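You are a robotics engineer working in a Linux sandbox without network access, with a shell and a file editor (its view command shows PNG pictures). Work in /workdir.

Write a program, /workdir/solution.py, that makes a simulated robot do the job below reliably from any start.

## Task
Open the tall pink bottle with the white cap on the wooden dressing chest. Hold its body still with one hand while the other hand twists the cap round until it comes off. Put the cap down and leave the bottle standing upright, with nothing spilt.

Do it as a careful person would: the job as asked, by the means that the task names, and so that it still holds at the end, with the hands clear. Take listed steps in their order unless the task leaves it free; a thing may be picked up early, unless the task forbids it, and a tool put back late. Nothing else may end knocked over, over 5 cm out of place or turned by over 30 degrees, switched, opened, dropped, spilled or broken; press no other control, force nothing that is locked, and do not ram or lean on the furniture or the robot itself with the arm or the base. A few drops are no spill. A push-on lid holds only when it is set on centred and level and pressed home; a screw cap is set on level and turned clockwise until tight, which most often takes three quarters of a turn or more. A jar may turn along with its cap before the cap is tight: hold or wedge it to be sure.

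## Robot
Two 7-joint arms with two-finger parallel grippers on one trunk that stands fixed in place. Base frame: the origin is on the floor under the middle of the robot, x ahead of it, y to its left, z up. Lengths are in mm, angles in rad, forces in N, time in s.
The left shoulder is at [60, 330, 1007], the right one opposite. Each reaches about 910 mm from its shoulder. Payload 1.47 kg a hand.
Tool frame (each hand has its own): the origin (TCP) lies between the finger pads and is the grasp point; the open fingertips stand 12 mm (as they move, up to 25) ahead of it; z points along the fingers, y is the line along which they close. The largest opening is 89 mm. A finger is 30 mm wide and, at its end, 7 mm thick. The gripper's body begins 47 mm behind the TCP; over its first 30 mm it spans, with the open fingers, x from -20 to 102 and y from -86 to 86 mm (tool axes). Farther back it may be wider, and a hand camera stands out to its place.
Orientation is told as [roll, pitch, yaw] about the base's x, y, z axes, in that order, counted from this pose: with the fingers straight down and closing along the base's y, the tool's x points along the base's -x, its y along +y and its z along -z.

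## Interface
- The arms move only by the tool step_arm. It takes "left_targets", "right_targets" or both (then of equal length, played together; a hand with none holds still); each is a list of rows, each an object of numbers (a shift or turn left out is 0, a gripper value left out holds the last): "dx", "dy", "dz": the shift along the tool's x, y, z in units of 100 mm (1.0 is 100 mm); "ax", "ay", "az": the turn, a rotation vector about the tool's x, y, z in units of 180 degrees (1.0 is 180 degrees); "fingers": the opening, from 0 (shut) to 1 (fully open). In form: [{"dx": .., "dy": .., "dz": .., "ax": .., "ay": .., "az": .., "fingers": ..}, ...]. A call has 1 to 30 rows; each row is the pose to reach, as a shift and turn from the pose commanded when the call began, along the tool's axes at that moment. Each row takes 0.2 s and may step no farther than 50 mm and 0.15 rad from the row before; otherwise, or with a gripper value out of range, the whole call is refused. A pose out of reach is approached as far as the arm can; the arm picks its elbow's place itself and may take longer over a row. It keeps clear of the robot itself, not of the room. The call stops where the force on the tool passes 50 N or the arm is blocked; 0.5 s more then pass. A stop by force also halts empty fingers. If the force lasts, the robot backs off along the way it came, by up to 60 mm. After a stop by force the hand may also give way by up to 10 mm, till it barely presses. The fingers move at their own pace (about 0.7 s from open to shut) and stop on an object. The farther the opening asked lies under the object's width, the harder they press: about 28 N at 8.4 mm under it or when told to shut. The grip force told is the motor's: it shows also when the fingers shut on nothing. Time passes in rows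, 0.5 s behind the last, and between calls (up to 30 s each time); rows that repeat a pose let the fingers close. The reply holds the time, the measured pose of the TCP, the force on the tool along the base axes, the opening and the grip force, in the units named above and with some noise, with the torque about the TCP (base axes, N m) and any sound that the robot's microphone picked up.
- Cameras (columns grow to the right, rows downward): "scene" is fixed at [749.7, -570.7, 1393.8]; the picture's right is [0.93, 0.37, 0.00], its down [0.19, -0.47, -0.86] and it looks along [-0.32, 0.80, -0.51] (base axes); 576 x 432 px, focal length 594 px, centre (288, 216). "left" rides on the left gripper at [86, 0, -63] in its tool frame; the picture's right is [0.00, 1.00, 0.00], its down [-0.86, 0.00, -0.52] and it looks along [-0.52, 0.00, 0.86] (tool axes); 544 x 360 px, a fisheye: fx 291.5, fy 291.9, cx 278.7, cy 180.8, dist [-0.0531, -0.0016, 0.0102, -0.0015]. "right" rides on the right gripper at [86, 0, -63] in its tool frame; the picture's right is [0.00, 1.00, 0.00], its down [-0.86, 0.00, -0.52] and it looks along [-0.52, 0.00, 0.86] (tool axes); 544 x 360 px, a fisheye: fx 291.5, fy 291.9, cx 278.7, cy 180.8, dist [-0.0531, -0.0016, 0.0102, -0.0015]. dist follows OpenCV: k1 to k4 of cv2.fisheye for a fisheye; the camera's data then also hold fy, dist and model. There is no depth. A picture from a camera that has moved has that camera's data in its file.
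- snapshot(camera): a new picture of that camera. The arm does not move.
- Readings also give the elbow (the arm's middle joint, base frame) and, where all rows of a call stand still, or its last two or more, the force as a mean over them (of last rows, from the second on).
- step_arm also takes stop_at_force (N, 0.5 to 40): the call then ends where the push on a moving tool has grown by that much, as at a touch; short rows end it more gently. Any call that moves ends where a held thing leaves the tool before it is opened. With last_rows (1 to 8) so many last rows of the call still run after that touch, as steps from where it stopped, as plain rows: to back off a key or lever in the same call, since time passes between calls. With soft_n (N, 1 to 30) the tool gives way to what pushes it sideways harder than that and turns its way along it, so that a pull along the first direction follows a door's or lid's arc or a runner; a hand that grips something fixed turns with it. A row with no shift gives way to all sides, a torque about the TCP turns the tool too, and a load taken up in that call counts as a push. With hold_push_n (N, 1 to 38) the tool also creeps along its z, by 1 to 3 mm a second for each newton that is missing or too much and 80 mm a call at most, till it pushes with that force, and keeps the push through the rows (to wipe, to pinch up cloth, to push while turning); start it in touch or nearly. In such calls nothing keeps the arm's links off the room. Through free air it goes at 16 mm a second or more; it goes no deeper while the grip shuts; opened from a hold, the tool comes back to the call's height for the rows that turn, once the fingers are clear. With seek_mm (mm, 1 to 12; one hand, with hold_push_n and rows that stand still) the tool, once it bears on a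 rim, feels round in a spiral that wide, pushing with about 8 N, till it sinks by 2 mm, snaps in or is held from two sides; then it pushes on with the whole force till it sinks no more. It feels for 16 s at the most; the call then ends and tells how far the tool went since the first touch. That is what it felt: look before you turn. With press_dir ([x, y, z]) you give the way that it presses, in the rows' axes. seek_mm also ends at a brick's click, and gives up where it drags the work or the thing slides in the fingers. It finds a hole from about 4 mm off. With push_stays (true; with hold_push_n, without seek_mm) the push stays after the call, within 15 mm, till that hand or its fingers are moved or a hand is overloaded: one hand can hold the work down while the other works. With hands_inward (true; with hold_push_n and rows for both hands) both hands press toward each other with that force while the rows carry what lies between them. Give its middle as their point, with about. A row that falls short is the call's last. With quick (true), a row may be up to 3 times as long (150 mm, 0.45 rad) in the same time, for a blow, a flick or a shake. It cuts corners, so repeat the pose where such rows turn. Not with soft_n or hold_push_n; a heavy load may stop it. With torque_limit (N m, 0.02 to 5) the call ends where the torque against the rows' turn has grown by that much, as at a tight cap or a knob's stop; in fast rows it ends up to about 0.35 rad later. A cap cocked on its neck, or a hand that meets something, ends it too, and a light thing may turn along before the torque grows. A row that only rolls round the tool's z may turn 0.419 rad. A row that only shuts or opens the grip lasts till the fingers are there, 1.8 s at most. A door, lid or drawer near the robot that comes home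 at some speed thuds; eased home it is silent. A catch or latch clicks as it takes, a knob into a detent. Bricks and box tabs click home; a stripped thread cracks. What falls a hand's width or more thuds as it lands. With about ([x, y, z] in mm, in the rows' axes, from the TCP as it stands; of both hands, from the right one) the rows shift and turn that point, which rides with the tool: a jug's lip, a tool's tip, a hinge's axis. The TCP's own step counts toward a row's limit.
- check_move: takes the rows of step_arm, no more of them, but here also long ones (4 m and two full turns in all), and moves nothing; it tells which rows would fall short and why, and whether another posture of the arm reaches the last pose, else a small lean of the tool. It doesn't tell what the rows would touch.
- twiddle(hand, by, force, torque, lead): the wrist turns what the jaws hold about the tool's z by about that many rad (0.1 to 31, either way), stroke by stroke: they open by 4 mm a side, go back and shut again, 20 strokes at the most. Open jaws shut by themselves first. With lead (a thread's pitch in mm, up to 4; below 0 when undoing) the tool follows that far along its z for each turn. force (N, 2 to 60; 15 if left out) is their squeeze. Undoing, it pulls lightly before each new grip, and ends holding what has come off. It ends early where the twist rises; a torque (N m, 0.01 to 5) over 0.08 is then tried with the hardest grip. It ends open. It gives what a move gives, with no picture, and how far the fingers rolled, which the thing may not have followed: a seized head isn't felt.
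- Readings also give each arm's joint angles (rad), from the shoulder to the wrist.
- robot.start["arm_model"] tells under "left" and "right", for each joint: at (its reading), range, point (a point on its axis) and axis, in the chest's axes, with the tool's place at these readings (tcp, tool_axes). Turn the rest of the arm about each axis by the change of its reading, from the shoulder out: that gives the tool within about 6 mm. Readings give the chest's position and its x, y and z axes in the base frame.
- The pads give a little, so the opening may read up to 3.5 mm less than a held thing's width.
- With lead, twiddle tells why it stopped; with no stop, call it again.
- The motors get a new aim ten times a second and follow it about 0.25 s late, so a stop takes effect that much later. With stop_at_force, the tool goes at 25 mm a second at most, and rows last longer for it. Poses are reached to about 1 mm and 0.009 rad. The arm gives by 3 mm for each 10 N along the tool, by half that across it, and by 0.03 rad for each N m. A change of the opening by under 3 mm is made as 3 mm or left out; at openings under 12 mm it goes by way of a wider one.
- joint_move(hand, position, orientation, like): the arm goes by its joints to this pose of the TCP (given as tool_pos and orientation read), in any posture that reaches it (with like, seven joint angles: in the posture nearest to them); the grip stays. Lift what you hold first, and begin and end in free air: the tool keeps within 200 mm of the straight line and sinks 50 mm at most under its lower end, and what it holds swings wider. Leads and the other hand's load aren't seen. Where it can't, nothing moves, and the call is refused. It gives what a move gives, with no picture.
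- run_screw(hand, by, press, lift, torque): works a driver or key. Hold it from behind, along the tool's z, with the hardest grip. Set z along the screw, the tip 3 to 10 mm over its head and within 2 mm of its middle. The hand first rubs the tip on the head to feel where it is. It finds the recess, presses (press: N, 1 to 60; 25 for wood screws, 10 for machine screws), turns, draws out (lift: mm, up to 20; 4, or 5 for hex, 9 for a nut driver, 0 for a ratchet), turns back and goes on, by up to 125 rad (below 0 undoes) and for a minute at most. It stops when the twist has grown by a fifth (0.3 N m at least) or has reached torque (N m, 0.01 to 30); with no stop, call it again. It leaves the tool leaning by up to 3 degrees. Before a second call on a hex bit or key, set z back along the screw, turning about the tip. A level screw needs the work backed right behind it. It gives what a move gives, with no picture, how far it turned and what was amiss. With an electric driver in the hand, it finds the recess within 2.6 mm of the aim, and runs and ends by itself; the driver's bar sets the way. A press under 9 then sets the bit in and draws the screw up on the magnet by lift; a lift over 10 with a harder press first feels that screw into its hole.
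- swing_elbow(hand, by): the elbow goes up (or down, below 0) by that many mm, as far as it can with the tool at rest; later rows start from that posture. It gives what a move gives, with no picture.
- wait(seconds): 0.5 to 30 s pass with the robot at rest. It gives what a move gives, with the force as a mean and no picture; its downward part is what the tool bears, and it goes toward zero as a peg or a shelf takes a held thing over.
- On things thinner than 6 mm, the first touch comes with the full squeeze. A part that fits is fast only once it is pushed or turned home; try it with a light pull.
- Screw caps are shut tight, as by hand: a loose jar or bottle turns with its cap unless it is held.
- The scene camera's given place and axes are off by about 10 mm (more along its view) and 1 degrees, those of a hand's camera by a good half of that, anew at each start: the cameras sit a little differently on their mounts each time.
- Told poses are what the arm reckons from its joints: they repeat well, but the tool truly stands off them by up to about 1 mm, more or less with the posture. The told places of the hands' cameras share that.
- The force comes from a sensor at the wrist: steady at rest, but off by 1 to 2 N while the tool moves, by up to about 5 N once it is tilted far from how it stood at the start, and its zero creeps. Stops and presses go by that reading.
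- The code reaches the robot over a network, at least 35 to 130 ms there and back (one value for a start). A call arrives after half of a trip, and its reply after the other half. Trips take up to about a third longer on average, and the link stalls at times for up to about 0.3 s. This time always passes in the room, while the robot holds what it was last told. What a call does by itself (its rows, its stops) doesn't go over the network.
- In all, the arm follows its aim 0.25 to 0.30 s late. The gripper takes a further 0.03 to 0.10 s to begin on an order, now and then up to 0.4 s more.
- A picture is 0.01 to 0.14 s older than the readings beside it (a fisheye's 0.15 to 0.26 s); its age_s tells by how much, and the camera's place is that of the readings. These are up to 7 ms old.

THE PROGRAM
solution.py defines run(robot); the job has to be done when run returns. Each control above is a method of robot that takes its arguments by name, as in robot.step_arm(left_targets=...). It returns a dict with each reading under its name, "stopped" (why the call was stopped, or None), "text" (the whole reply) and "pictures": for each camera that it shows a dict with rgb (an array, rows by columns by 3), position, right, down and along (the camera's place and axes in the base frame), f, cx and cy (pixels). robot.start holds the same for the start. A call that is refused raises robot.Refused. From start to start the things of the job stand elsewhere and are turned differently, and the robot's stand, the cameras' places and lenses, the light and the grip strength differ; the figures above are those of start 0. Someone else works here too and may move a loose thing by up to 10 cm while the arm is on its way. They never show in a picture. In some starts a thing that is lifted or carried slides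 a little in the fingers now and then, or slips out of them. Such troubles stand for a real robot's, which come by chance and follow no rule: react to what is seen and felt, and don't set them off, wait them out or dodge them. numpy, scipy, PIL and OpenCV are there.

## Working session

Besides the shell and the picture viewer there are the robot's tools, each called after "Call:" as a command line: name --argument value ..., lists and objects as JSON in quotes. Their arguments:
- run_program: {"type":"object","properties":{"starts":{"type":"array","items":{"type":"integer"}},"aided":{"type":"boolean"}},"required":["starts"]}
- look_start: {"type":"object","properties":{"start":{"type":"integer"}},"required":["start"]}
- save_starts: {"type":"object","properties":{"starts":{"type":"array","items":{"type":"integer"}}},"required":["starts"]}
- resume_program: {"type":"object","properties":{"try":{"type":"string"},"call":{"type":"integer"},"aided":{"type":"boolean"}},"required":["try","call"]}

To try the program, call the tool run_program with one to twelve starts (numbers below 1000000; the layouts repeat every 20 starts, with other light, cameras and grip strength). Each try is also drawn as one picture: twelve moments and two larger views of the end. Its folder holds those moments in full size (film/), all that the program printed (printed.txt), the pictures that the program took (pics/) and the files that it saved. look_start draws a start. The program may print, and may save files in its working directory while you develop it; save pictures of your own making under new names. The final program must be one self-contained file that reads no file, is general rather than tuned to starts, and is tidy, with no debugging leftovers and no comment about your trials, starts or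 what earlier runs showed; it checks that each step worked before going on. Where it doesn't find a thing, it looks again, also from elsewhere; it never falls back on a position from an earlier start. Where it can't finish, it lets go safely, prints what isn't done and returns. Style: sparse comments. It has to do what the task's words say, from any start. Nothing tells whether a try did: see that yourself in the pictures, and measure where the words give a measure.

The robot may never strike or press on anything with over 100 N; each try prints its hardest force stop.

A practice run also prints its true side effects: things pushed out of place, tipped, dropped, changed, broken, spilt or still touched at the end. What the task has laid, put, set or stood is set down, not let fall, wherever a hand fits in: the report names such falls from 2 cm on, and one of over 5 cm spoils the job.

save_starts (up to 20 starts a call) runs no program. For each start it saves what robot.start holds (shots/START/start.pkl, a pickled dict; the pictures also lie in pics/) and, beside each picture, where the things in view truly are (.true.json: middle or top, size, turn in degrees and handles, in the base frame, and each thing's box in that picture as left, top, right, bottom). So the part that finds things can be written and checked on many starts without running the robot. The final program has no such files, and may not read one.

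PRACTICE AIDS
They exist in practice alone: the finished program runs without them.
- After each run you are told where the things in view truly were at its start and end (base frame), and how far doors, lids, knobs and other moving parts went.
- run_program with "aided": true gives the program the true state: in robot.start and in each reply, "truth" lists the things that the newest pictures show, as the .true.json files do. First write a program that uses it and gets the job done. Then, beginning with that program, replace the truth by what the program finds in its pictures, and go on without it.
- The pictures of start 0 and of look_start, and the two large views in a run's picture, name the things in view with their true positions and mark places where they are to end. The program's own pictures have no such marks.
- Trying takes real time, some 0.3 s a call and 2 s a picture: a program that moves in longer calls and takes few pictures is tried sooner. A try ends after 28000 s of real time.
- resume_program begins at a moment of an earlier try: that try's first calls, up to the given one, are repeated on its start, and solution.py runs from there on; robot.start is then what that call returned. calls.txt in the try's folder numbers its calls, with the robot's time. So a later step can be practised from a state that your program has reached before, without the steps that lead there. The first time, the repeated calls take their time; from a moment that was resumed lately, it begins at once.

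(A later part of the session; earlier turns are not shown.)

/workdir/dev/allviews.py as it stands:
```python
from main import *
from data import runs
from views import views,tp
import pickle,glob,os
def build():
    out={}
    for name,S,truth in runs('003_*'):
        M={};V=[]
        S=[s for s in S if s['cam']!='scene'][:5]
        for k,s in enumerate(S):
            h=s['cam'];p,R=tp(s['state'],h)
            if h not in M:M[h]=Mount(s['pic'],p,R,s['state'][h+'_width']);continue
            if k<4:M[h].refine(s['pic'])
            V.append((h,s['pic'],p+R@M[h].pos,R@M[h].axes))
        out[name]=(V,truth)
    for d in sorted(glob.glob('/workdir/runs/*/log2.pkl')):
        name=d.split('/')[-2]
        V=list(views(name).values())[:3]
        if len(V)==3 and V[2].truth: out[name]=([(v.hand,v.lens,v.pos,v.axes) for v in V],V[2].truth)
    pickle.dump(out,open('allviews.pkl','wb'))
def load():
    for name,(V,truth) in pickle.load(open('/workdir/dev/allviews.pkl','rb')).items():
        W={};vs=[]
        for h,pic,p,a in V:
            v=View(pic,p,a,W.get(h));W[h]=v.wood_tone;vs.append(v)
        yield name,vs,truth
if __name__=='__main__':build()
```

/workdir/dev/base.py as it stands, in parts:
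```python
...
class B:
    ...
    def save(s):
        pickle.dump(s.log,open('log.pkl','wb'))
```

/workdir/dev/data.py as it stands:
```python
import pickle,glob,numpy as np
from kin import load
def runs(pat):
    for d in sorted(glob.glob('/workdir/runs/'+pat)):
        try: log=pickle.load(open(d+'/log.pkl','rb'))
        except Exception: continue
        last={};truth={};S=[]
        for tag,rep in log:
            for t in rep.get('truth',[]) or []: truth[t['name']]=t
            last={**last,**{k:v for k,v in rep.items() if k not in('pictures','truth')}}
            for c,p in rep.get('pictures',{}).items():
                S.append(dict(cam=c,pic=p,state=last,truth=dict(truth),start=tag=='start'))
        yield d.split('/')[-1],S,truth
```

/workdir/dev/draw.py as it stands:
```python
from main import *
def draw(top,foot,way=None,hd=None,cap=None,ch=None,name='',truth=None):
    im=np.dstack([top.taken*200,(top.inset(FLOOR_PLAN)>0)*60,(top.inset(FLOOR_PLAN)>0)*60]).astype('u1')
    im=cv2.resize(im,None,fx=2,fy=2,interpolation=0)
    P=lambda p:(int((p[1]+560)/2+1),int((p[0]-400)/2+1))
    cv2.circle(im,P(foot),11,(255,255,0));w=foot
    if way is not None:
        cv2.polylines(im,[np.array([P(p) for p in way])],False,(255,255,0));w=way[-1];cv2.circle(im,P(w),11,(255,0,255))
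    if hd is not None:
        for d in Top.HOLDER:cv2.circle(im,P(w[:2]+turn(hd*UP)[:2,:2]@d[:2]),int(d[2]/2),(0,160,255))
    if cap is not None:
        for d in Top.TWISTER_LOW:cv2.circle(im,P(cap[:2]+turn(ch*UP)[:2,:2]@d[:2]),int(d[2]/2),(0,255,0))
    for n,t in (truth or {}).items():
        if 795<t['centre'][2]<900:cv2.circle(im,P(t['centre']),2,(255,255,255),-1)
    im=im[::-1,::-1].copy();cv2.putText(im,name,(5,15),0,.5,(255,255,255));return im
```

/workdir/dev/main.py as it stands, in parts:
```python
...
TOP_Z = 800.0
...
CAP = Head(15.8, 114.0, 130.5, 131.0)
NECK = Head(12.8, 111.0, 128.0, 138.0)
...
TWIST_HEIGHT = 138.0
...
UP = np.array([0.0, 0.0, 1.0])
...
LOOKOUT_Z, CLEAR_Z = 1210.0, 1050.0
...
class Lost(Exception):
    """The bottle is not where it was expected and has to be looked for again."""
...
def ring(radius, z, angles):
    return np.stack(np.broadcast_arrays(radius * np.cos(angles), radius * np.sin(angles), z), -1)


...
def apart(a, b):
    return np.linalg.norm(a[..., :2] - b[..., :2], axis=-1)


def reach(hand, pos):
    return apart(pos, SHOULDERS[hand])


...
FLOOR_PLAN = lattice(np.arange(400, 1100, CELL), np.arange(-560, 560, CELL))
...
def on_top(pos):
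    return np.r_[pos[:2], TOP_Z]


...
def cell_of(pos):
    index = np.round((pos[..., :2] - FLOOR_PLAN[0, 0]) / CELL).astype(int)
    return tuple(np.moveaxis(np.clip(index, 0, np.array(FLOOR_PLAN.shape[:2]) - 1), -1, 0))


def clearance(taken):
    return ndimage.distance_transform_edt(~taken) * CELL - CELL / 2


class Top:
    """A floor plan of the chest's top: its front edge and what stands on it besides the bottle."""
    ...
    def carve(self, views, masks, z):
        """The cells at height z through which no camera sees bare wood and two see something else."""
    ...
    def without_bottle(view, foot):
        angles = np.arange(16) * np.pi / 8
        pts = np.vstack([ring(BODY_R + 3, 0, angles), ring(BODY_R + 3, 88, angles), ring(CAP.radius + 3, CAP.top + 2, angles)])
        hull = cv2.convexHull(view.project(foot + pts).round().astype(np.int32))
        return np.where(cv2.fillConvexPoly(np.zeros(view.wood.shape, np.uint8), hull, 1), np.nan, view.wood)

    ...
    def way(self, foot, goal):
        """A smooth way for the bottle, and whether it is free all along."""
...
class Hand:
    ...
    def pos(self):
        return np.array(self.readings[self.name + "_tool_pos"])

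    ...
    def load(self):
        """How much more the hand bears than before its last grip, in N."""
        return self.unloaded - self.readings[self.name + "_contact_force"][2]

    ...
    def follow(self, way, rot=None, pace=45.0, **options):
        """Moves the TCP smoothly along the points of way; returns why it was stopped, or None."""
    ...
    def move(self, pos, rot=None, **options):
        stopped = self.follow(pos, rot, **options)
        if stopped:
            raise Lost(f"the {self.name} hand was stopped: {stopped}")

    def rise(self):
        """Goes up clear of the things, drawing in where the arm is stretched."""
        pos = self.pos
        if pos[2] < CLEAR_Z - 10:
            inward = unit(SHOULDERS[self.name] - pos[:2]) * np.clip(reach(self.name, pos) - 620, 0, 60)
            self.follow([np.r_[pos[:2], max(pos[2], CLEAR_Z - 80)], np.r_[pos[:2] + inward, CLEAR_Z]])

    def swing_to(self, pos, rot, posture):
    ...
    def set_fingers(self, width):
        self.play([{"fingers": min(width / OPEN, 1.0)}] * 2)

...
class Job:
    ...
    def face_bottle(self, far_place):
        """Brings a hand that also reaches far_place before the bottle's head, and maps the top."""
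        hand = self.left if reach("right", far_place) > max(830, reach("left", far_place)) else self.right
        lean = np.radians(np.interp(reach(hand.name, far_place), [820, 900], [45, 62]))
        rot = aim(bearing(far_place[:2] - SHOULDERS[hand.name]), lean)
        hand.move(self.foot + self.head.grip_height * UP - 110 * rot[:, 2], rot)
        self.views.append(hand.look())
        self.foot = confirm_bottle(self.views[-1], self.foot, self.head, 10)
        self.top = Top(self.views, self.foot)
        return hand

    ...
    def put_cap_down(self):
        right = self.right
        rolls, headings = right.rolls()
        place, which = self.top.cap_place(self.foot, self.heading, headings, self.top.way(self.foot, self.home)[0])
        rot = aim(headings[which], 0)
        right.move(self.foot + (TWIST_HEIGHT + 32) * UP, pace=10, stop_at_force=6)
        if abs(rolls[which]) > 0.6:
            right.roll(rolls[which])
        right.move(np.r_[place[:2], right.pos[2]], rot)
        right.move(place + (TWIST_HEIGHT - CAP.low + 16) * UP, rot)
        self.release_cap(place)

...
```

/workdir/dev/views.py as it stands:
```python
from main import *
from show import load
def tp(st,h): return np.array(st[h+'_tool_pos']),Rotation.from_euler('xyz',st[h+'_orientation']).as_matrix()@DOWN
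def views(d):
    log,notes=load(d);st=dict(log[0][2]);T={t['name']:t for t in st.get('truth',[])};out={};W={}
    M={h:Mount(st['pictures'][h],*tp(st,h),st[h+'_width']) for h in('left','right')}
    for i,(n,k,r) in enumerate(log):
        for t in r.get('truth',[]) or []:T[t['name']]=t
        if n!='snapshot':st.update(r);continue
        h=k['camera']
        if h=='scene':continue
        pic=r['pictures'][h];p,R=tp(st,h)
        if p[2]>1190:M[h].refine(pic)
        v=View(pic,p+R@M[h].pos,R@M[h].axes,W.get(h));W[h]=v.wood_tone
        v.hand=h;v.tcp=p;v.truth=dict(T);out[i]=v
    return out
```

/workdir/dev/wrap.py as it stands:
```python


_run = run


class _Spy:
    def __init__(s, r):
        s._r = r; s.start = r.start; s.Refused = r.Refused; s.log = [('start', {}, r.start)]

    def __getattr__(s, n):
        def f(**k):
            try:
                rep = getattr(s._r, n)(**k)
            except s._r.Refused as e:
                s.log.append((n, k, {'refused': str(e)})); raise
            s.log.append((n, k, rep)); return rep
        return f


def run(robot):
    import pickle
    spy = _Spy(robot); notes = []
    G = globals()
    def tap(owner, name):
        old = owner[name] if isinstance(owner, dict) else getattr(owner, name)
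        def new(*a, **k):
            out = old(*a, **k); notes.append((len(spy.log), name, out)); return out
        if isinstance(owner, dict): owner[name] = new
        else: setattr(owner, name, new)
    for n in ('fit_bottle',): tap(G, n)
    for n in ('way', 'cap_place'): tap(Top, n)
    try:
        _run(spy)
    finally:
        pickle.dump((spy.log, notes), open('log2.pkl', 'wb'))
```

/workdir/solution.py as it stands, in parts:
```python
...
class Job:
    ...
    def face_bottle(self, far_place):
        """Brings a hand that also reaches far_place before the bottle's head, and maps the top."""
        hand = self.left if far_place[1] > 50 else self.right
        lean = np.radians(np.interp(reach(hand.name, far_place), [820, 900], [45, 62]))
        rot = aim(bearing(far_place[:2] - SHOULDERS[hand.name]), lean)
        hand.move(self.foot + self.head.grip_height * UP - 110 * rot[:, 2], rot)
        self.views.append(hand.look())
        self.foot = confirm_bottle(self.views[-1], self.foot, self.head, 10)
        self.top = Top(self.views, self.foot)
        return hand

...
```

```bash
cd /workdir/dev && python3 show.py 011_start47 28 60 | cut -c1-230; echo; python3 show.py 011_start66 0 80 | cut -c1-200 | sed -n '1,14p;40,80p'
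```

```text
28 snapshot right [548.0, -125.0, 864.0] 0 [548.0, -125.0, 923.0] [array([ 547.3, -126.1,  800. ])] 
29 step_ r 2 t42 [ 548.2 -125.2 1001.1] w 52.1 g0 F [0.  0.1 0.4] q [ 0.2  0.2  0.2  1.7 -0.   1.2  0. ]    
30 step_ r 9 t45 [ 548.4 -125.3  937.7] w 52.1 g0 F [0.  0.  0.4] q [ 0.2  0.2  0.2  1.9 -0.1  1.1  0. ]    
32 step_ r 2 t48 [ 548.5 -125.3  937.9] w 31.5 g28 F [ 0.2 -0.4  0.7] q [ 0.2  0.2  0.2  1.9 -0.1  1.1  0. ]    
33 twidd r 0 t70 [ 547.7 -125.3  945.9] w 31.5 g28 F [0.4 0.  0.3] q [-0.1  0.2  0.5  1.8 -0.1  1.1 -2.7] it has come off its thread and is still held -5.934 3 
34 step_ r 5 t72 [ 548.9 -124.5  969.8] w 31.5 g28 F [0.2 0.2 0.4] q [-0.1  0.2  0.5  1.8 -0.1  1.2 -2.7]    
35 step_ r 6 t74 [643.8 -20.2 970.1] w 31.5 g28 F [-0.1 -0.2  0.4] q [ 0.3  0.8  0.4  1.  -0.3  1.4 -2.2]    
36 step_ r 5 t75 [642.5 -20.  958.9] w 31.5 g28 F [0.3 0.7 0.1] q [ 0.4  1.1  0.3  0.4 -0.2  1.8 -2.3]    
37 step_ r 28 t81 [642.9 -20.4 878. ] w 31.5 g28 F [-0.1  0.1  0.5] q [ 0.3  0.9  0.3  0.9 -0.1  1.4 -2.3]    
38 step_ r 27 t86 [642.5 -20.5 827.5] w 31.5 g28 F [-0.1  0.   0.9] q [ 0.3  1.   0.3  1.  -0.1  1.3 -2.3] stopped in row 19 (right hand): the force on the tool changed by as much as was asked; the commanded pose now    
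39 step_ r 2 t87 [642.5 -20.5 827.4] w 51.7 g0 F [-0.2  0.   0.4] q [ 0.3  1.   0.3  1.  -0.1  1.3 -2.3]    
40 step_ r 6 t89 [654.3 -24.1 896.6] w 51.7 g0 F [-0.2  0.2 -0.3] q [ 0.3  1.   0.3  0.7 -0.1  1.6 -2.3]    
41 step_ r 6 t90 [653.8 -24.  931.1] w 51.7 g0 F [0.3 0.3 0.4] q [ 0.4  1.1  0.3  0.5 -0.1  1.7 -2.3]    
42 step_ r 2 t92 [653.7 -24.2 930.7] w 88.4 g0 F [0.3 0.3 0.1] q [ 0.4  1.1  0.3  0.5 -0.1  1.7 -2.3]    
43 step_ l 23 t93 [ 541.2 -122.   862.3] w 45.1 g28 F [ 0.4  0.3 -0.3] q [-1.4 -1.5  2.1  2.   0.7 -0.9  0.8] stopped in row 3 (left hand): the force on the tool changed by as much as was asked; the commanded pose now li   
44 step_ l 2 t94 [ 541.2 -122.   862.3] w 64.5 g0 F [ 0.   0.4 -0.5] q [-1.4 -1.5  2.1  2.   0.7 -0.9  0.8]    
45 step_ l 6 t96 [477.3 -92.2 862.5] w 64.5 g0 F [ 0.2  0.3 -0.4] q [-1.2 -1.4  2.2  2.2  0.8 -0.9  0.8]    
46 step_ l 7 t98 [ 477.9  -92.1 1049.4] w 64.5 g0 F [ 0.   0.3 -0.6] q [-1.  -1.   1.8  2.4  0.5 -0.8  0.7]    
47 step_ l 2 t99 [ 478.   -91.9 1049.5] w 88.4 g0 F [ 0.2  0.2 -0.8] q [-1.  -1.   1.8  2.4  0.5 -0.8  0.7]    
48 step_ r 5 t100 [652.  -24.8 936.4] w 88.4 g0 F [0.1 0.1 0.3] q [ 0.4  1.1  0.3  0.5 -0.1  1.7 -2.3]    
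49 step_ r 6 t101 [651.5 -25.9 942.1] w 88.4 g0 F [-0.1 -0.1  0.2] q [ 0.4  1.1  0.3  0.4 -0.1  1.8 -2.3]    
50 step_ r 5 t102 [650.  -26.8 948.1] w 88.4 g0 F [0.1 0.4 0. ] q [ 0.4  1.1  0.3  0.4 -0.1  1.8 -2.3]    

0 start right [731.0, 74.0, 864.0] 0 [731.0, 74.0, 923.0] [] 
1 joint r 0 t4 [ 559.7 -190.4 1209.7] w 88.7 g0 F [-0.6 -0.4  0.5] q [ 0.3 -0.2  0.   1.8 -0.2  1.1  0.4]    
2 joint l 0 t8 [ 559.6  150.3 1210. ] w 88.7 g0 F [-0.5  0.3 -0.9] q [ 0.4 -0.2  0.   1.7 -0.2  1.1  0.5]    
4 snapshot right [731.0, 74.0, 864.0] 0 [731.0, 74.0, 923.0] [] 
6 snapshot left [731.0, 74.0, 864.0] 0 [731.0, 74.0, 923.0] [array([731.7,  73.2, 800. ])] 
7 step_ l 8 t14 [ 660.1  101.7 1009.1] w 88.7 g0 F [-0.3  1.1 -0.6] q [ 0.3  0.2  0.   2.1 -0.   0.1  0. ]    
9 snapshot left [731.0, 74.0, 864.0] 0 [731.0, 74.0, 923.0] [array([731.2,  73.5, 800. ])] 
10 step_ l 6 t17 [698.2  85.4 963.7] w 88.7 g0 F [-0.7  0.8 -0.6] q [ 0.3  0.4  0.   2.  -0.1  0.   0.1]    
12 snapshot left [731.0, 74.0, 864.0] 0 [731.0, 74.0, 923.0] [array([730.8,  73.4, 800. ])] 
13 step_ l 7 t21 [728.   74.6 931.3] w 88.7 g0 F [-0.3  0.5 -0.9] q [ 0.3  0.5  0.   1.8 -0.1  0.   0.1]    
15 step_ l 2 t24 [728.   74.5 931.2] w 31.2 g28 F [-0.5  0.4 -1. ] q [ 0.3  0.5  0.   1.8 -0.1  0.   0.1]    
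16 step_ l 3 t25 [728.3  74.6 945.2] w 31.2 g28 F [-0.4  0.7 -2.2] q [ 0.3  0.5  0.   1.8 -0.1  0.   0.1]    
17 step_ l 5 t27 [708.5  69.1 944.6] w 31.2 g28 F [-0.4  0.6 -2.5] q [ 0.4  0.4 -0.   1.9 -0.1  0.   0.1]    
18 step_ l 5 t29 [686.   68.7 945.4] w 31.2 g28 F [-0.4  0.7 -2.4] q [ 0.5  0.4 -0.1  2.  -0.1 -0.   0.1]    
51 step_ r 9 t82 [552.6  32.8 937.5] w 52.1 g0 F [-0.1 -0.1  0.1] q [ 0.6  0.5  0.1  1.4 -0.   1.2  0. ]    
53 step_ r 2 t85 [552.7  32.9 938. ] w 31.5 g28 F [ 0.  -0.2  0.1] q [ 0.6  0.5  0.1  1.4 -0.   1.2  0. ]    
54 twidd r 0 t107 [552.6  32.  947.2] w 31.5 g28 F [ 0.1 -0.1  0. ] q [ 0.2  0.6  0.6  1.4 -0.3  1.3 -2.8] it has come off its thread and is still held -6.109 3 
55 step_ r 5 t109 [553.1  33.3 969.4] w 31.5 g28 F [0.1 0.1 0.2] q [ 0.2  0.6  0.6  1.3 -0.3  1.3 -2.8]    
56 step_ r 3 t110 [553.6  33.1 970.3] w 31.5 g28 F [0. 0. 0.] q [ 0.3  0.5  0.5  1.3 -0.3  1.3 -2.1]    
57 step_ r 7 t112 [ 664.1 -131.7  969.3] w 31.5 g28 F [-0.3  0.   0. ] q [ 0.   0.6  0.4  1.2 -0.3  1.4 -2.5]    
58 step_ r 5 t114 [ 662.4 -132.   953.6] w 31.5 g28 F [-0.1  0.3 -0.1] q [ 0.2  1.1  0.4  0.4 -0.2  1.9 -2.6]    
59 step_ r 2 t115 [ 661.6 -132.1  954. ] w 54.3 g0 F [-0.1  0.2  0. ] q [ 0.2  1.1  0.4  0.4 -0.2  1.9 -2.6]    
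60 step_ r 6 t116 [ 660.9 -132.2  956.4] w 54.3 g0 F [ 0.1  0.4 -0.2] q [ 0.2  1.1  0.4  0.3 -0.2  1.9 -2.6]    
61 step_ r 5 t117 [ 659.6 -132.7  967.1] w 54.3 g0 F [-0.1  0.2 -0.2] q [ 0.2  1.1  0.4  0.3 -0.2  1.9 -2.6]    
62 step_ r 2 t119 [ 659.5 -132.7  967. ] w 88.3 g0 F [ 0.   0.2 -0.1] q [ 0.2  1.1  0.4  0.3 -0.2  1.9 -2.6]    
63 step_ l 23 t120 [546.3  34.7 862.8] w 45.6 g28 F [-0.9  1.4 -1.8] q [-1.4 -1.5  2.2  2.4  0.7 -1.   1. ] stopped in row 4 (left hand): the force on the tool changed by as much as was asked; the com
64 step_ l 2 t121 [546.3  34.7 862.8] w 65.9 g0 F [-1.1  1.7 -1.8] q [-1.4 -1.5  2.2  2.4  0.7 -1.   1. ]    
65 step_ l 6 t123 [478.1  52.6 862.8] w 65.9 g0 F [-0.8  1.6 -1.8] q [-1.2 -1.4  2.3  2.6  0.8 -1.   1. ]    
66 step_ l 7 t125 [ 478.7   52.1 1050.3] w 65.9 g0 F [-0.9  1.5 -1.5] q [-0.9 -1.   1.6  2.8  0.4 -0.9  0.8]    
67 step_ l 2 t126 [ 478.5   52.  1049.9] w 88.7 g0 F [-0.9  1.3 -1.9] q [-0.9 -1.   1.6  2.8  0.4 -0.9  0.8]    
68 step_ r 4 t127 [ 656.6 -133.4  980.1] w 88.3 g0 F [ 0.   0.3 -0.1] q [ 0.2  1.1  0.4  0.4 -0.2  1.9 -2.6]    
69 step_ r 6 t128 [ 655.5 -133.6  982. ] w 88.3 g0 F [ 0.2  0.3 -0.3] q [ 0.2  1.   0.4  0.4 -0.2  1.9 -2.5]    
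70 step_ r 4 t129 [ 652.6 -135.6  992.6] w 88.3 g0 F [ 0.   0.4 -0.6] q [ 0.2  1.   0.2  0.5 -0.1  1.9 -2.6]    
```

View /workdir/runs/011_start66/film.png

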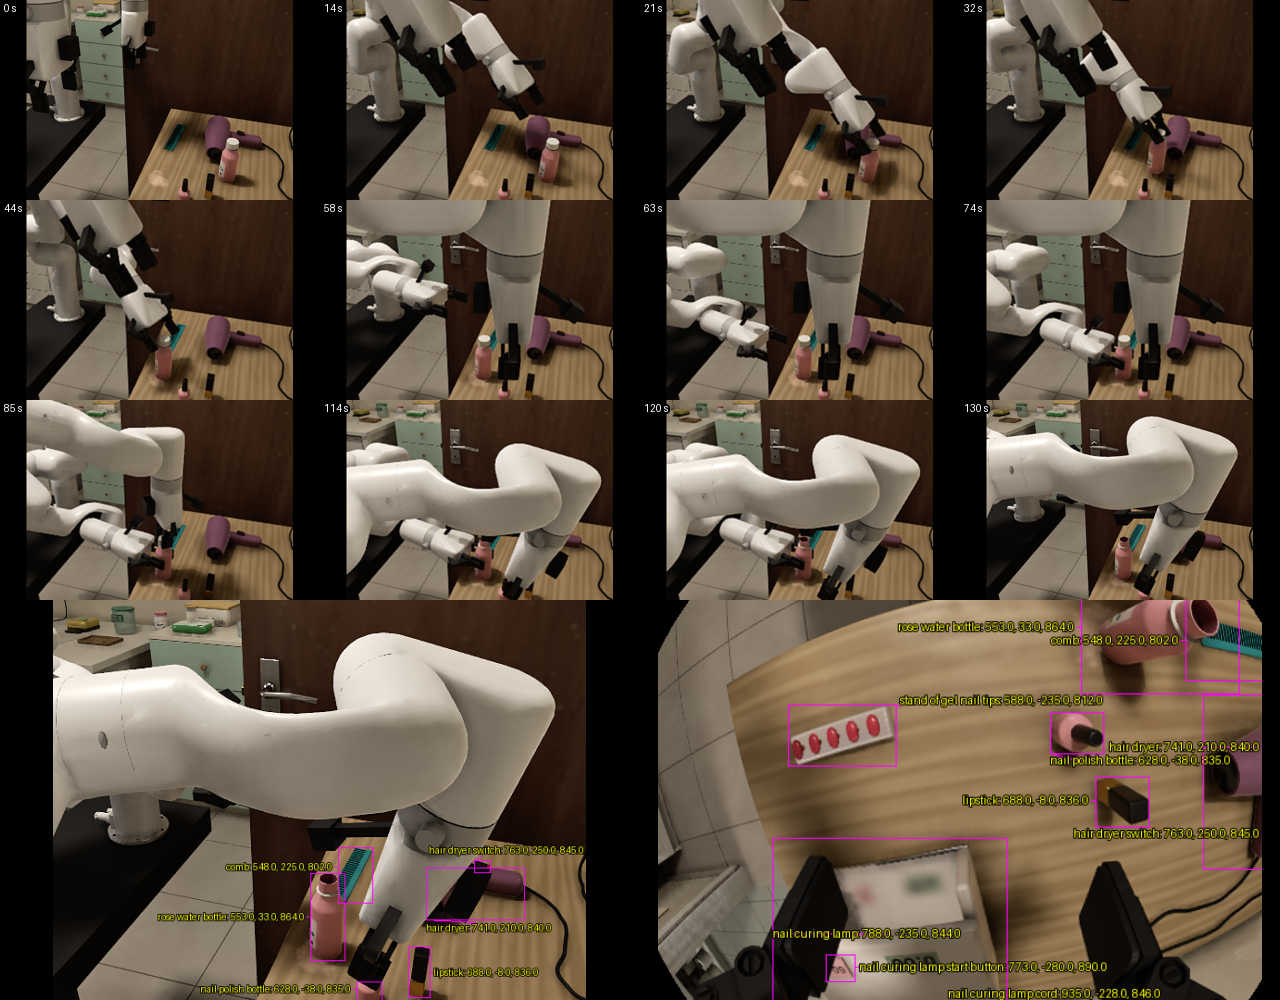

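```bash
cd /workdir/dev && python3 - <<'EOF'
s=open('main.py').read()
def rep(a,b):
    global s
    assert s.count(a)==1,a
    s=s.replace(a,b)
rep('''            self.follow([np.r_[pos[:2], max(pos[2], CLEAR_Z - 80)], np.r_[pos[:2] + inward, CLEAR_Z]])
''','''            self.follow(np.r_[pos[:2] + inward, CLEAR_Z])
''')
rep("np.clip(reach(self.name, pos) - 620, 0, 60)","np.clip(reach(self.name, pos) - 610, 0, 70)")
rep('''        right.move(self.foot + (TWIST_HEIGHT + 32) * UP, pace=10, stop_at_force=6)
''','''        right.move(self.foot + (TWIST_HEIGHT + 32) * UP, pace=10, stop_at_force=6)
        self.head = NECK
''')
open('main.py','w').write(s)
old='''        right.move(place + (TWIST_HEIGHT - CAP.low + 16) * UP, rot)
'''
assert old in s
s=s.replace(old,'''        right.move(place + 150 * UP, rot)
        right.set_fingers(55)
        raise Lost("test drop")
''')
s=s.replace('hand = self.left if reach("right", far_place) > max(830, reach("left", far_place)) else self.right','hand = self.left if far_place[1] > 50 else self.right')
open('../solution.py','w').write(s+open('wrap.py').read())
EOF
```

```text
(no output)
```

Call:
run_program --starts '[47,66]' --aided true

```text
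start 47: the program ran to its end; ended at 116 s after 69 calls; force stops 0; side effects: none; picture: runs/012_start47/film.png
truly, at the start (base frame, mm): rose water bottle middle [548.0, -125.0, 864.0], turned 12.0 degrees; rose water bottle cap middle [548.0, -125.0, 923.0], turned 12.0 degrees; comb middle [548.0, 225.0, 802.0], turned -95.0 degrees; stand of gel nail tips middle [588.0, -235.0, 812.0], turned -90.0 degrees
truly, at the end (base frame, mm): rose water bottle middle [548.0, -125.0, 864.0], turned 12.0 degrees; rose water bottle cap middle [537.0, -88.0, 808.0], turned 41.0 degrees; stand of gel nail tips middle [588.0, -235.0, 812.0], turned -90.0 degrees; nail polish bottle middle [729.0, -105.0, 835.0], turned -90.0 degrees; lipstick middle [789.0, -75.0, 836.0], turned -90.0 degrees; nail curing lamp start button middle [773.0, -280.0, 890.0], slid to -0.0 (shut 0.0, open 3.0); laundry door lever middle [331.0, 558.0, 1021.0], turned to -0.0 degrees (shut 0.0, open 40.0); nail curing lamp middle [788.0, -235.0, 844.0], turned -90.0 degrees; laundry door middle [619.0, 569.0, 999.0], turned to 92.0 degrees (shut 0.0, open 100.0); comb middle [548.0, 225.0, 802.0], turned -95.0 degrees; dressing chest right top drawer middle [671.0, -167.0, 678.0], slid to 0.0 (shut 0.0, open 351.0); hair dryer middle [740.0, 210.0, 840.0], turned -90.0 degrees
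truly, parts that move: nail curing lamp start button slides from 0 (shut) to 3 (open) mm: -0 at the start, -0 to -0 on the way, -0 at the end; hair dryer switch turns from -11 (shut) to 11 (open) degrees: -11 at the start, -11 to -11 on the way, -11 at the end; dressing chest right top drawer slides from 0 (shut) to 351 (open) mm: 0 at the start, 0 to 0 on the way, 0 at the end; nail curing lamp wall switch turns from -11 (shut) to 11 (open) degrees: 11 at the start, 11 to 11 on the way, 11 at the end; dressing chest right third drawer slides from 0 (shut) to 351 (open) mm: 0 at the start, 0 to 0 on the way, 0 at the end; dressing chest left top drawer slides from 0 (shut) to 351 (open) mm: 0 at the start, 0 to 0 on the way, 0 at the end; laundry door lever turns from 0 (shut) to 40 (open) degrees: -0 at the start, -0 to -0 on the way, -0 at the end; laundry door turns from 0 (shut) to 100 (open) degrees: 92 at the start, 92 to 92 on the way, 92 at the end
Looking again: test drop.
Gave up: the cap slipped and lies on the top, where the hand has no room. Not done: put the cap down.

start 66: the program ran to its end; ended at 265 s after 165 calls; force stops 0; side effects: none; picture: runs/012_start66/film.png
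truly, at the start (base frame, mm): rose water bottle middle [731.0, 74.0, 864.0], turned -104.0 degrees; comb middle [548.0, 225.0, 802.0], turned -95.0 degrees; laundry door lever middle [331.0, 558.0, 1021.0], turned to -0.0 degrees (shut 0.0, open 40.0); rose water bottle cap middle [731.0, 74.0, 923.0], turned -104.0 degrees; hair dryer middle [741.0, 210.0, 840.0], turned -90.0 degrees; stand of gel nail tips middle [588.0, -235.0, 812.0], turned -90.0 degrees; nail polish bottle middle [628.0, -38.0, 835.0], turned -90.0 degrees; laundry door middle [619.0, 568.0, 999.0], turned to 92.0 degrees (shut 0.0, open 100.0); hair dryer switch middle [763.0, 250.0, 845.0], turned to -11.0 degrees (shut -11.0, open 11.0); lipstick middle [688.0, -8.0, 836.0], turned -90.0 degrees
truly, at the end (base frame, mm): rose water bottle middle [731.0, 74.0, 864.0], turned -96.0 degrees; rose water bottle cap middle [669.0, -129.0, 808.0], turned -146.0 degrees; nail polish bottle middle [628.0, -38.0, 835.0], turned -90.0 degrees; lipstick middle [688.0, -8.0, 836.0], turned -90.0 degrees; nail curing lamp start button middle [773.0, -280.0, 890.0], slid to -0.0 (shut 0.0, open 3.0); stand of gel nail tips middle [588.0, -235.0, 812.0], turned -90.0 degrees; nail curing lamp middle [788.0, -235.0, 844.0], turned -90.0 degrees; dressing chest right top drawer middle [671.0, -167.0, 678.0], slid to 0.0 (shut 0.0, open 351.0); nail curing lamp plug middle [969.0, -215.0, 980.0], turned -90.0 degrees; nail curing lamp cord middle [935.0, -228.0, 846.0]; nail curing lamp wall switch middle [968.0, -278.0, 980.0], turned to 11.0 degrees (shut -11.0, open 11.0); laundry door lever middle [331.0, 558.0, 1021.0], turned to -0.0 degrees (shut 0.0, open 40.0); laundry door middle [619.0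, 568.0, 999.0], turned to 92.0 degrees (shut 0.0, open 100.0); hair dryer middle [741.0, 210.0, 840.0], turned -90.0 degrees; comb middle [548.0, 225.0, 802.0], turned -95.0 degrees; hair dryer switch middle [763.0, 250.0, 845.0], turned to -11.0 degrees (shut -11.0, open 11.0)
truly, parts that move: laundry door lever turns from 0 (shut) to 40 (open) degrees: -0 at the start, -0 to -0 on the way, -0 at the end; laundry door turns from 0 (shut) to 100 (open) degrees: 92 at the start, 92 to 92 on the way, 92 at the end; hair dryer switch turns from -11 (shut) to 11 (open) degrees: -11 at the start, -11 to -11 on the way, -11 at the end; nail curing lamp start button slides from 0 (shut) to 3 (open) mm: -0 at the start, -0 to -0 on the way, -0 at the end; dressing chest left top drawer slides from 0 (shut) to 351 (open) mm: 0 at the start, 0 to 0 on the way, 0 at the end; hair dryer wall switch turns from -11 (shut) to 11 (open) degrees: 11 at the start, 11 to 11 on the way, 11 at the end; dressing chest right top drawer slides from 0 (shut) to 351 (open) mm: 0 at the start, 0 to 0 on the way, 0 at the end; nail curing lamp wall switch turns from -11 (shut) to 11 (open) degrees: 11 at the start, 11 to 11 on the way, 11 at the end
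The bottle stands short of its goal; taking it anew.
The bottle stands short of its goal; taking it anew.
Looking again: test drop.
The bottle stands short of its goal; taking it anew.
Done: the cap is off and put down, and the bottle stands upright in its place.
```

```bash
cd /workdir/dev && python3 show.py 012_start66 | sed 's/ q \[[^]]*\]//' | cut -c1-150 | awk '/snapshot|stopped/ || /w 31|w 25/' | cut -c1-135 | head -120
```

```text
4 snapshot right [731.0, 74.0, 864.0] 0 [731.0, 74.0, 923.0] [] 
6 snapshot left [731.0, 74.0, 864.0] 0 [731.0, 74.0, 923.0] [array([731.8,  73.3, 800. ])] 
9 snapshot left [731.0, 74.0, 864.0] 0 [731.0, 74.0, 923.0] [array([731. ,  73.4, 800. ])] 
12 snapshot left [731.0, 74.0, 864.0] 0 [731.0, 74.0, 923.0] [array([730.6,  73.3, 800. ])] 
15 step_ l 2 t24 [728.1  74.5 930.8] w 31.2 g28 F [-0.4  0.4 -0.8]    
16 step_ l 3 t25 [728.3  74.3 944.7] w 31.2 g28 F [-0.5  0.7 -2.2]    
17 step_ l 5 t27 [709.6  69.  945.1] w 31.2 g27 F [-0.3  0.8 -2.4]    
18 step_ l 6 t28 [702.   69.3 946.4] w 31.2 g28 F [-0.6  0.7  1.1] stopped in row 4 (left hand): the force on the tool changed by as mu
22 snapshot left [707.0, 68.0, 864.0] 0 [707.0, 68.0, 923.0] [array([707. ,  67.4, 800. ])] 
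25 snapshot left [707.0, 68.0, 864.0] 0 [707.0, 68.0, 923.0] [array([706.6,  67.5, 800. ])] 
39 snapshot left [570.0, 55.0, 864.0] 0 [570.0, 55.0, 923.0] [array([570.3,  55.1, 800. ])] 
42 snapshot left [570.0, 55.0, 864.0] 0 [570.0, 55.0, 923.0] [array([569.7,  54.9, 800. ])] 
49 step_ l 11 t74 [549.3  33.2 931.3] w 30.8 g28 F [-0.5  0.5 -1. ] stopped in row 8 (left hand): the force on the tool changed by as m
53 snapshot left [553.0, 33.0, 864.0] 0 [553.0, 33.0, 923.0] [array([552.8,  33.4, 800. ])] 
59 snapshot left [553.0, 33.0, 864.0] 0 [553.0, 33.0, 923.0] [array([558. ,  32.4, 800. ])] 
62 snapshot left [553.0, 33.0, 864.0] 0 [553.0, 33.0, 923.0] [array([551.5,  33.9, 800. ])] 
65 snapshot left [553.0, 33.0, 864.0] 0 [553.0, 33.0, 923.0] [array([554.3,  32.9, 800. ])] 
70 snapshot left [553.0, 33.0, 864.0] 0 [553.0, 33.0, 923.0] [array([553.3,  33. , 800. ])] 
73 snapshot right [553.0, 33.0, 864.0] 0 [553.0, 33.0, 923.0] [array([552.6,  32.6, 800. ])] 
77 step_ r 2 t116 [552.8  33.  938.1] w 31.5 g28 F [ 0.  -0.1  0.1]    
78 twidd r 0 t139 [552.1  32.4 946.9] w 31.5 g28 F [ 0.   0.  -0.1] it has come off its thread and is still held -6.109 3 
79 step_ r 5 t140 [553.6  32.8 970.3] w 31.5 g27 F [0.  0.2 0.2]    
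80 step_ r 3 t142 [553.6  33.3 970.5] w 31.5 g28 F [ 0.   0.4 -0.1]    
81 step_ r 7 t144 [ 667.6 -128.3  970.5] w 31.2 g27 F [-0.4  0.2  0. ]    
82 step_ r 3 t145 [ 668.  -127.6  950. ] w 31.2 g28 F [0.  0.1 0. ]    
87 step_ l 23 t152 [546.   34.8 861.9] w 45.2 g28 F [-0.6  1.6 -1.8] stopped in row 3 (left hand): the force on the tool changed by as 
95 snapshot right [552.0, 33.0, 864.0] 0 [669.0, -128.0, 808.0] [] 
97 snapshot left [552.0, 33.0, 864.0] 0 [669.0, -128.0, 808.0] [array([553. ,  32.4, 800. ])] 
101 snapshot right [552.0, 33.0, 864.0] 0 [669.0, -128.0, 808.0] [] 
103 snapshot left [552.0, 33.0, 864.0] 0 [669.0, -128.0, 808.0] [array([553.2,  32.4, 800. ])] 
106 snapshot left [552.0, 33.0, 864.0] 0 [669.0, -128.0, 808.0] [array([552.5,  32.7, 800. ])] 
109 snapshot left [552.0, 33.0, 864.0] 0 [669.0, -128.0, 808.0] [array([551.7,  33. , 800. ])] 
112 step_ l 2 t188 [549.1  33.6 938. ] w 25.6 g27 F [-0.6  0.5 -0.6]    
113 step_ l 3 t189 [548.8  33.7 951.3] w 25.6 g28 F [-0.3  0.4 -2.4]    
114 step_ l 5 t191 [534.2  45.1 952.6] w 25.3 g7 F [ 0.1  0.7 -0.8]    
115 step_ l 11 t192 [534.1  45.  952.6] w 25.3 g28 F [-0.6  1.2 -0.7] stopped in row 3 (left hand): the force on the tool changed by as
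119 snapshot left [541.0, 45.0, 864.0] 0 [669.0, -128.0, 808.0] [array([540.9,  44.3, 800. ])] 
122 snapshot left [541.0, 45.0, 864.0] 0 [669.0, -128.0, 808.0] [array([540.1,  44.5, 800. ])] 
125 step_ l 2 t206 [538.2  45.9 938.5] w 25.3 g28 F [-0.1  0.2 -0.9]    
126 step_ l 3 t207 [538.1  45.7 952.2] w 25.3 g28 F [-0.3  0.5 -2.2]    
127 step_ l 5 t209 [535.3  65.6 951.8] w 25.3 g28 F [-0.2  0.8 -2.5]    
137 step_ l 11 t227 [728.3  74.1 947. ] w 24.9 g28 F [-0.3  0.5 -0.7] stopped in row 6 (left hand): the force on the tool changed by as
141 snapshot left [731.0, 74.0, 864.0] 0 [669.0, -128.0, 808.0] [array([731.1,  73. , 800. ])] 
146 snapshot right [731.0, 74.0, 864.0] 0 [669.0, -128.0, 808.0] [] 
148 snapshot left [731.0, 74.0, 864.0] 0 [669.0, -128.0, 808.0] [array([732.6,  73. , 800. ])] 
152 snapshot right [731.0, 74.0, 864.0] 0 [669.0, -128.0, 808.0] [] 
158 step_ r 2 t256 [ 666.8 -129.4  828.2] w 31.5 g28 F [0.2 0.3 0.6]    
159 step_ r 3 t257 [ 666.7 -129.   838.1] w 31.5 g28 F [0.2 0.2 0.2]    
160 step_ r 11 t259 [ 667.2 -129.1  828.2] w 31.5 g28 F [0.3 0.2 0.7] stopped in row 7 (right hand): the force on the tool changed by a
165 snapshot right [731.0, 74.0, 864.0] 0 [669.0, -129.0, 808.0] [] 
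```

```bash
cd /workdir/dev && python3 show.py 012_start66 26 52 | sed 's/ q \[[^]]*\]//' | cut -c1-90 | grep -v snap; python3 show.py 012_start66 127 138 | sed 's/ q \[[^]]*\]//' | cut -c1-90; cat > t29.py <<'EOF'
from views import *
from draw import draw
from PIL import Image
import sys
V=views(sys.argv[1]);ks=[int(a) for a in sys.argv[2].split(',')];v=[V[k] for k in ks];f=on_top(v[-1].truth['rose water bottle']['centre'])
goal=on_top(V[4].truth['rose water bottle']['centre'])
top=Top(v,f);a=draw(top,f,top.way(f,goal)[0],truth=v[-1].truth)
ims=[np.clip(x.rgb,0,255).astype('u1') for x in v]
w=np.dstack([(v[2].wood*255).astype('u1')]*3)
a=cv2.resize(a,(544,360))
Image.fromarray(np.vstack([np.hstack([a,ims[0]]),np.hstack([w,ims[2]])])).save('../pics/a.png')
EOF
python3 t29.py 012_start66 101,103,106
```

```text
26 step_ l 7 t39 [704.1  68.4 931. ] w 88.7 g0 F [-0.4  0.8 -0.8]    
28 step_ l 2 t42 [703.9  68.5 930.8] w 30.8 g28 F [-0.3  0.7 -0.7]    
29 step_ l 3 t43 [703.7  69.  944.9] w 30.8 g27 F [-0.3  0.5 -2.6]    
30 step_ l 5 t45 [681.2  68.6 944.9] w 30.8 g28 F [-0.3  0.6 -2.7]    
31 step_ l 6 t47 [657.3  69.3 945.1] w 30.8 g28 F [-0.2  0.8 -2.4]    
32 step_ l 6 t49 [633.5  69.  944.8] w 30.8 g28 F [-0.7  0.7 -2.4]    
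33 step_ l 6 t51 [608.5  69.6 944.7] w 30.8 g28 F [ 0.   1.  -2.3]    
34 step_ l 5 t52 [585.3  66.5 945.7] w 30.8 g28 F [-0.4  0.5 -2.5]    
35 step_ l 5 t54 [569.1  53.  946. ] w 30.8 g15 F [-0.8  0.8  0.4]    
36 step_ l 2 t56 [568.7  52.8 944.5] w 88.7 g0 F [-0.2  0.8 -0.6]    
37 step_ l 7 t58 [ 496.5   80.5 1022.5] w 88.7 g0 F [-0.3  0.8 -0.9]    
40 step_ l 6 t61 [537.8  67.  962.7] w 88.7 g0 F [ 0.   0.6 -1. ]    
43 step_ l 7 t65 [567.  56. 931.] w 88.7 g0 F [-0.4  0.7 -1. ]    
45 step_ l 2 t68 [566.8  55.6 931.4] w 30.8 g28 F [-0.5  0.3 -0.2]    
46 step_ l 3 t69 [567.   56.2 945.5] w 30.8 g28 F [-0.4  0.8 -2.2]    
47 step_ l 5 t71 [554.1  37.6 944.8] w 30.8 g28 F [-0.5  0.8 -2.4]    
48 step_ l 3 t72 [549.3  33.1 945.5] w 30.8 g28 F [-0.1  0.6 -2.5]    
49 step_ l 11 t74 [549.3  33.2 931.3] w 30.8 g28 F [-0.5  0.5 -1. ] stopped in row 8 (left
50 step_ l 2 t76 [549.3  33.2 931.2] w 88.3 g0 F [-0.4  0.6 -0.9]    
51 step_ l 7 t78 [ 475.9   60.8 1009.1] w 88.3 g0 F [-0.4  0.5 -0.8]    
127 step_ l 5 t209 [535.3  65.6 951.8] w 25.3 g28 F [-0.2  0.8 -2.5]    
128 step_ l 6 t211 [553.1  84.6 952.2] w 24.9 g28 F [-0.3  0.6 -2.2]    
129 step_ l 5 t212 [574.   92.8 952.4] w 24.9 g28 F [-0.1  0.3 -2.6]    
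130 step_ l 5 t214 [596.6  92.8 951.7] w 24.9 g27 F [-0.1  0.5 -2.3]    
131 step_ l 6 t216 [621.6  85.5 952.3] w 24.9 g27 F [-0.3  0.6 -2.3]    
132 step_ l 5 t218 [640.4  75.  952.3] w 24.9 g28 F [-0.6  0.4 -2.6]    
133 step_ l 6 t220 [665.4  72.9 951.9] w 24.9 g28 F [-0.3  0.5 -2.3]    
134 step_ l 5 t222 [689.7  73.7 952.7] w 24.9 g28 F [-0.2  0.8 -2.2]    
135 step_ l 5 t223 [712.8  72.6 951.4] w 24.9 g28 F [-0.6  0.5 -2.3]    
136 step_ l 4 t225 [728.   73.7 952.9] w 24.9 g28 F [-0.4  0.4 -2.4]    
137 step_ l 11 t227 [728.3  74.1 947. ] w 24.9 g28 F [-0.3  0.5 -0.7] stopped in row 6 (le
138 step_ l 2 t228 [728.3  74.  946.9] w 88.7 g0 F [-0.6  0.5 -1. ]    
```

View /workdir/pics/a.png

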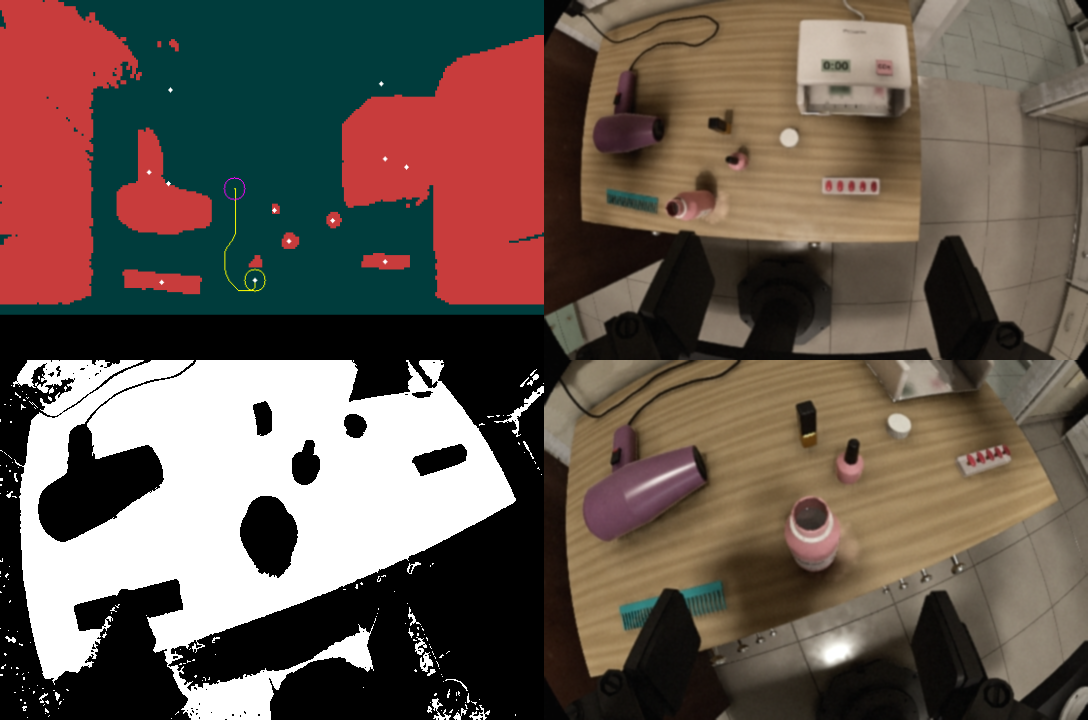

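```bash
cd /workdir/dev && python3 - <<'EOF'
s=open('allviews.py').read()
old=s[s.index("        V=list(views(name).values())[:3]"):s.index("    pickle.dump")]
new='''        A=list(views(name).items())
        for j in range(len(A)-2):
            V=[v for _,v in A[j:j+3]]
            if V[0].tcp[2]>1190 and V[1].tcp[2]>1190 and 990<V[2].tcp[2]<1100 and V[2].truth and not (name=='006_start51' and j) and not (name in('006_start60','006_start48') and j>12):
                out[name+':%d'%A[j][0]]=([(v.hand,v.lens,v.pos,v.axes) for v in V],V[2].truth)
'''
open('allviews.py','w').write(s.replace(old,new))
EOF
python3 allviews.py; cat > t30.py <<'EOF'
from allviews import *
import main
np.set_printoptions(precision=0,suppress=True,linewidth=200)
def evalmap(taken,T,f):
    c=lambda n:np.array(T[n]['centre'],float)
    free=clearance(taken);d=FLOOR_PLAN-c('comb')[:2]+[548,225]
    zone=(d[...,0]>500)&(d[...,0]<900)&(d[...,1]>-150)&(d[...,1]<95)
    o=[]
    for n,r in(('lipstick',8),('nail polish bottle',14),('rose water bottle cap',16)):
        if n in T and c(n)[2]<850:
            zone&=apart(FLOOR_PLAN,c(n))>r+22
            rim=c(n)+ring(r,0,np.arange(12)*np.pi/6);o.append(free[cell_of(rim)].max())
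    return int((taken&zone).sum()),o
def tone(v):
    r,g,b=np.moveaxis(np.log(v.rgb),2,0);return np.moveaxis(np.dstack([r-g,g-b,(r+g)/2])-v.wood_tone,2,0)
for name,V,T in load():
    f=on_top(T['rose water bottle']['centre']);top=Top(V,f);res=[evalmap(top.taken,T,f)]
    strict=[top.without_bottle(v,f) for v in V];len_=[]
    for v,m in zip(V,strict):
        red,yellow,light=tone(v);w=1.0*((yellow>-.16)&(red>-.09)&(red-yellow<.17)&(light>-1.6));len_.append(np.maximum(m,w))
    for H in(30,45):
        res.append(evalmap(np.any([top.carve(V,strict if h>H else len_,TOP_Z+h) for h in np.arange(2,95,8.)],0),T,f))
    print(name.ljust(16),*['%3d %-14s'%(g,np.array(o)) for g,o in res])
EOF
python3 t30.py
```

```text
003_start20       38 [ 2. -2.]       38 [ 2. -2.]       38 [ 2. -2.]     
003_start23       42 [ 2. -2.]       42 [ 2. -2.]       42 [ 2. -2.]     
003_start26       32 [ 2. -2.]       32 [2. 2.]         32 [2. 2.]       
003_start27       63 [ 2. -2.]       39 [ 2. -2.]       39 [ 2. -2.]     
003_start28       27 [ 2. -2.]       27 [2. 2.]         27 [2. 2.]       
003_start29       61 [ 2. -2.]       61 [ 2. -2.]       61 [ 2. -2.]     
003_start31       31 [2. 2.]         23 [2. 2.]         23 [2. 2.]       
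003_start32       50 [-2. -2.]       50 [-2. -2.]       50 [ 2. -2.]     
003_start34       60 [2. 2.]         36 [2. 2.]         36 [2. 2.]       
003_start35       25 [-2. -2.]       25 [-2. -2.]       25 [-2. -2.]     
003_start38       37 [2. 2.]         37 [2. 2.]         37 [2. 2.]       
003_start39       70 [ 2. -2.]       70 [ 2. -2.]       70 [ 2. -2.]     
005_start40:4     35 [2. 2.]         35 [2. 2.]         35 [2. 2.]       
005_start49:4     40 [-2. -2.]       40 [-2.  2.]       40 [-2.  2.]     
006_start48:4     31 [ 2. -2.]       31 [ 2. -2.]       31 [2. 2.]       
006_start51:4     30 [ 2. -2.]       22 [ 2. -2.]       22 [ 2. -2.]     
006_start55:4     29 [ 2. -2.]       29 [ 2. -2.]       29 [ 2. -2.]     
006_start55:58    45 [ 2. -2.  2.]   37 [ 2. -2.  2.]   37 [ 2. -2.  2.] 
006_start55:80    30 [2. 2. 2.]      30 [2. 2. 2.]      30 [2. 2. 2.]    
006_start60:4     36 [-2. -2.]       36 [-2. -2.]       36 [-2. -2.]     
006_start60:60    61 [ 2. -2.  2.]   43 [ 2. -2.  2.]   39 [ 2. -2.  2.] 
007_start55:4     28 [ 2. -2.]       28 [2. 2.]         28 [2. 2.]       
008_start48:4     30 [ 2. -2.]       30 [2. 2.]         30 [2. 2.]       
008_start48:71    53 [ 2. -2.  2.]   36 [ 2. -2.  2.]   36 [ 2. -2.  2.] 
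008_start51:4     17 [2. 2.]         11 [2. 2.]         11 [2. 2.]       
008_start51:66    36 [ 2. -2. 14.]   16 [ 2. -2. 14.]   16 [ 2. -2. 14.] 
008_start55:4     28 [ 2. -2.]       28 [2. 2.]         28 [2. 2.]       
008_start55:73    44 [ 2. -2.  2.]   38 [ 2. -2.  2.]   38 [ 2. -2.  2.] 
008_start60:4     33 [-2. -2.]       33 [-2. -2.]       33 [-2. -2.]     
008_start60:68    61 [-2. -2.  2.]   36 [-2. -2.  2.]   36 [ 2. -2.  2.] 
010_start47:4     55 [-2. -2.]       25 [-2. -2.]       25 [-2. -2.]     
011_start47:4     65 [-2. -2.]       37 [-2. -2.]       37 [-2. -2.]     
011_start66:4     10 [-2. -2.]       10 [-2.  2.]       10 [-2.  2.]     
012_start47:4     66 [-2. -2.]       36 [-2. -2.]       36 [-2. -2.]     
012_start66:4     14 [ 2. -2.]       14 [2. 2.]         14 [2. 2.]       
012_start66:101   63 [2. 2. 2.]      32 [2. 2. 2.]      32 [2. 2. 2.]    
```

```bash
cd /workdir/dev && python3 t29.py 008_start51 66,68,71
```

```text
(no output)
```

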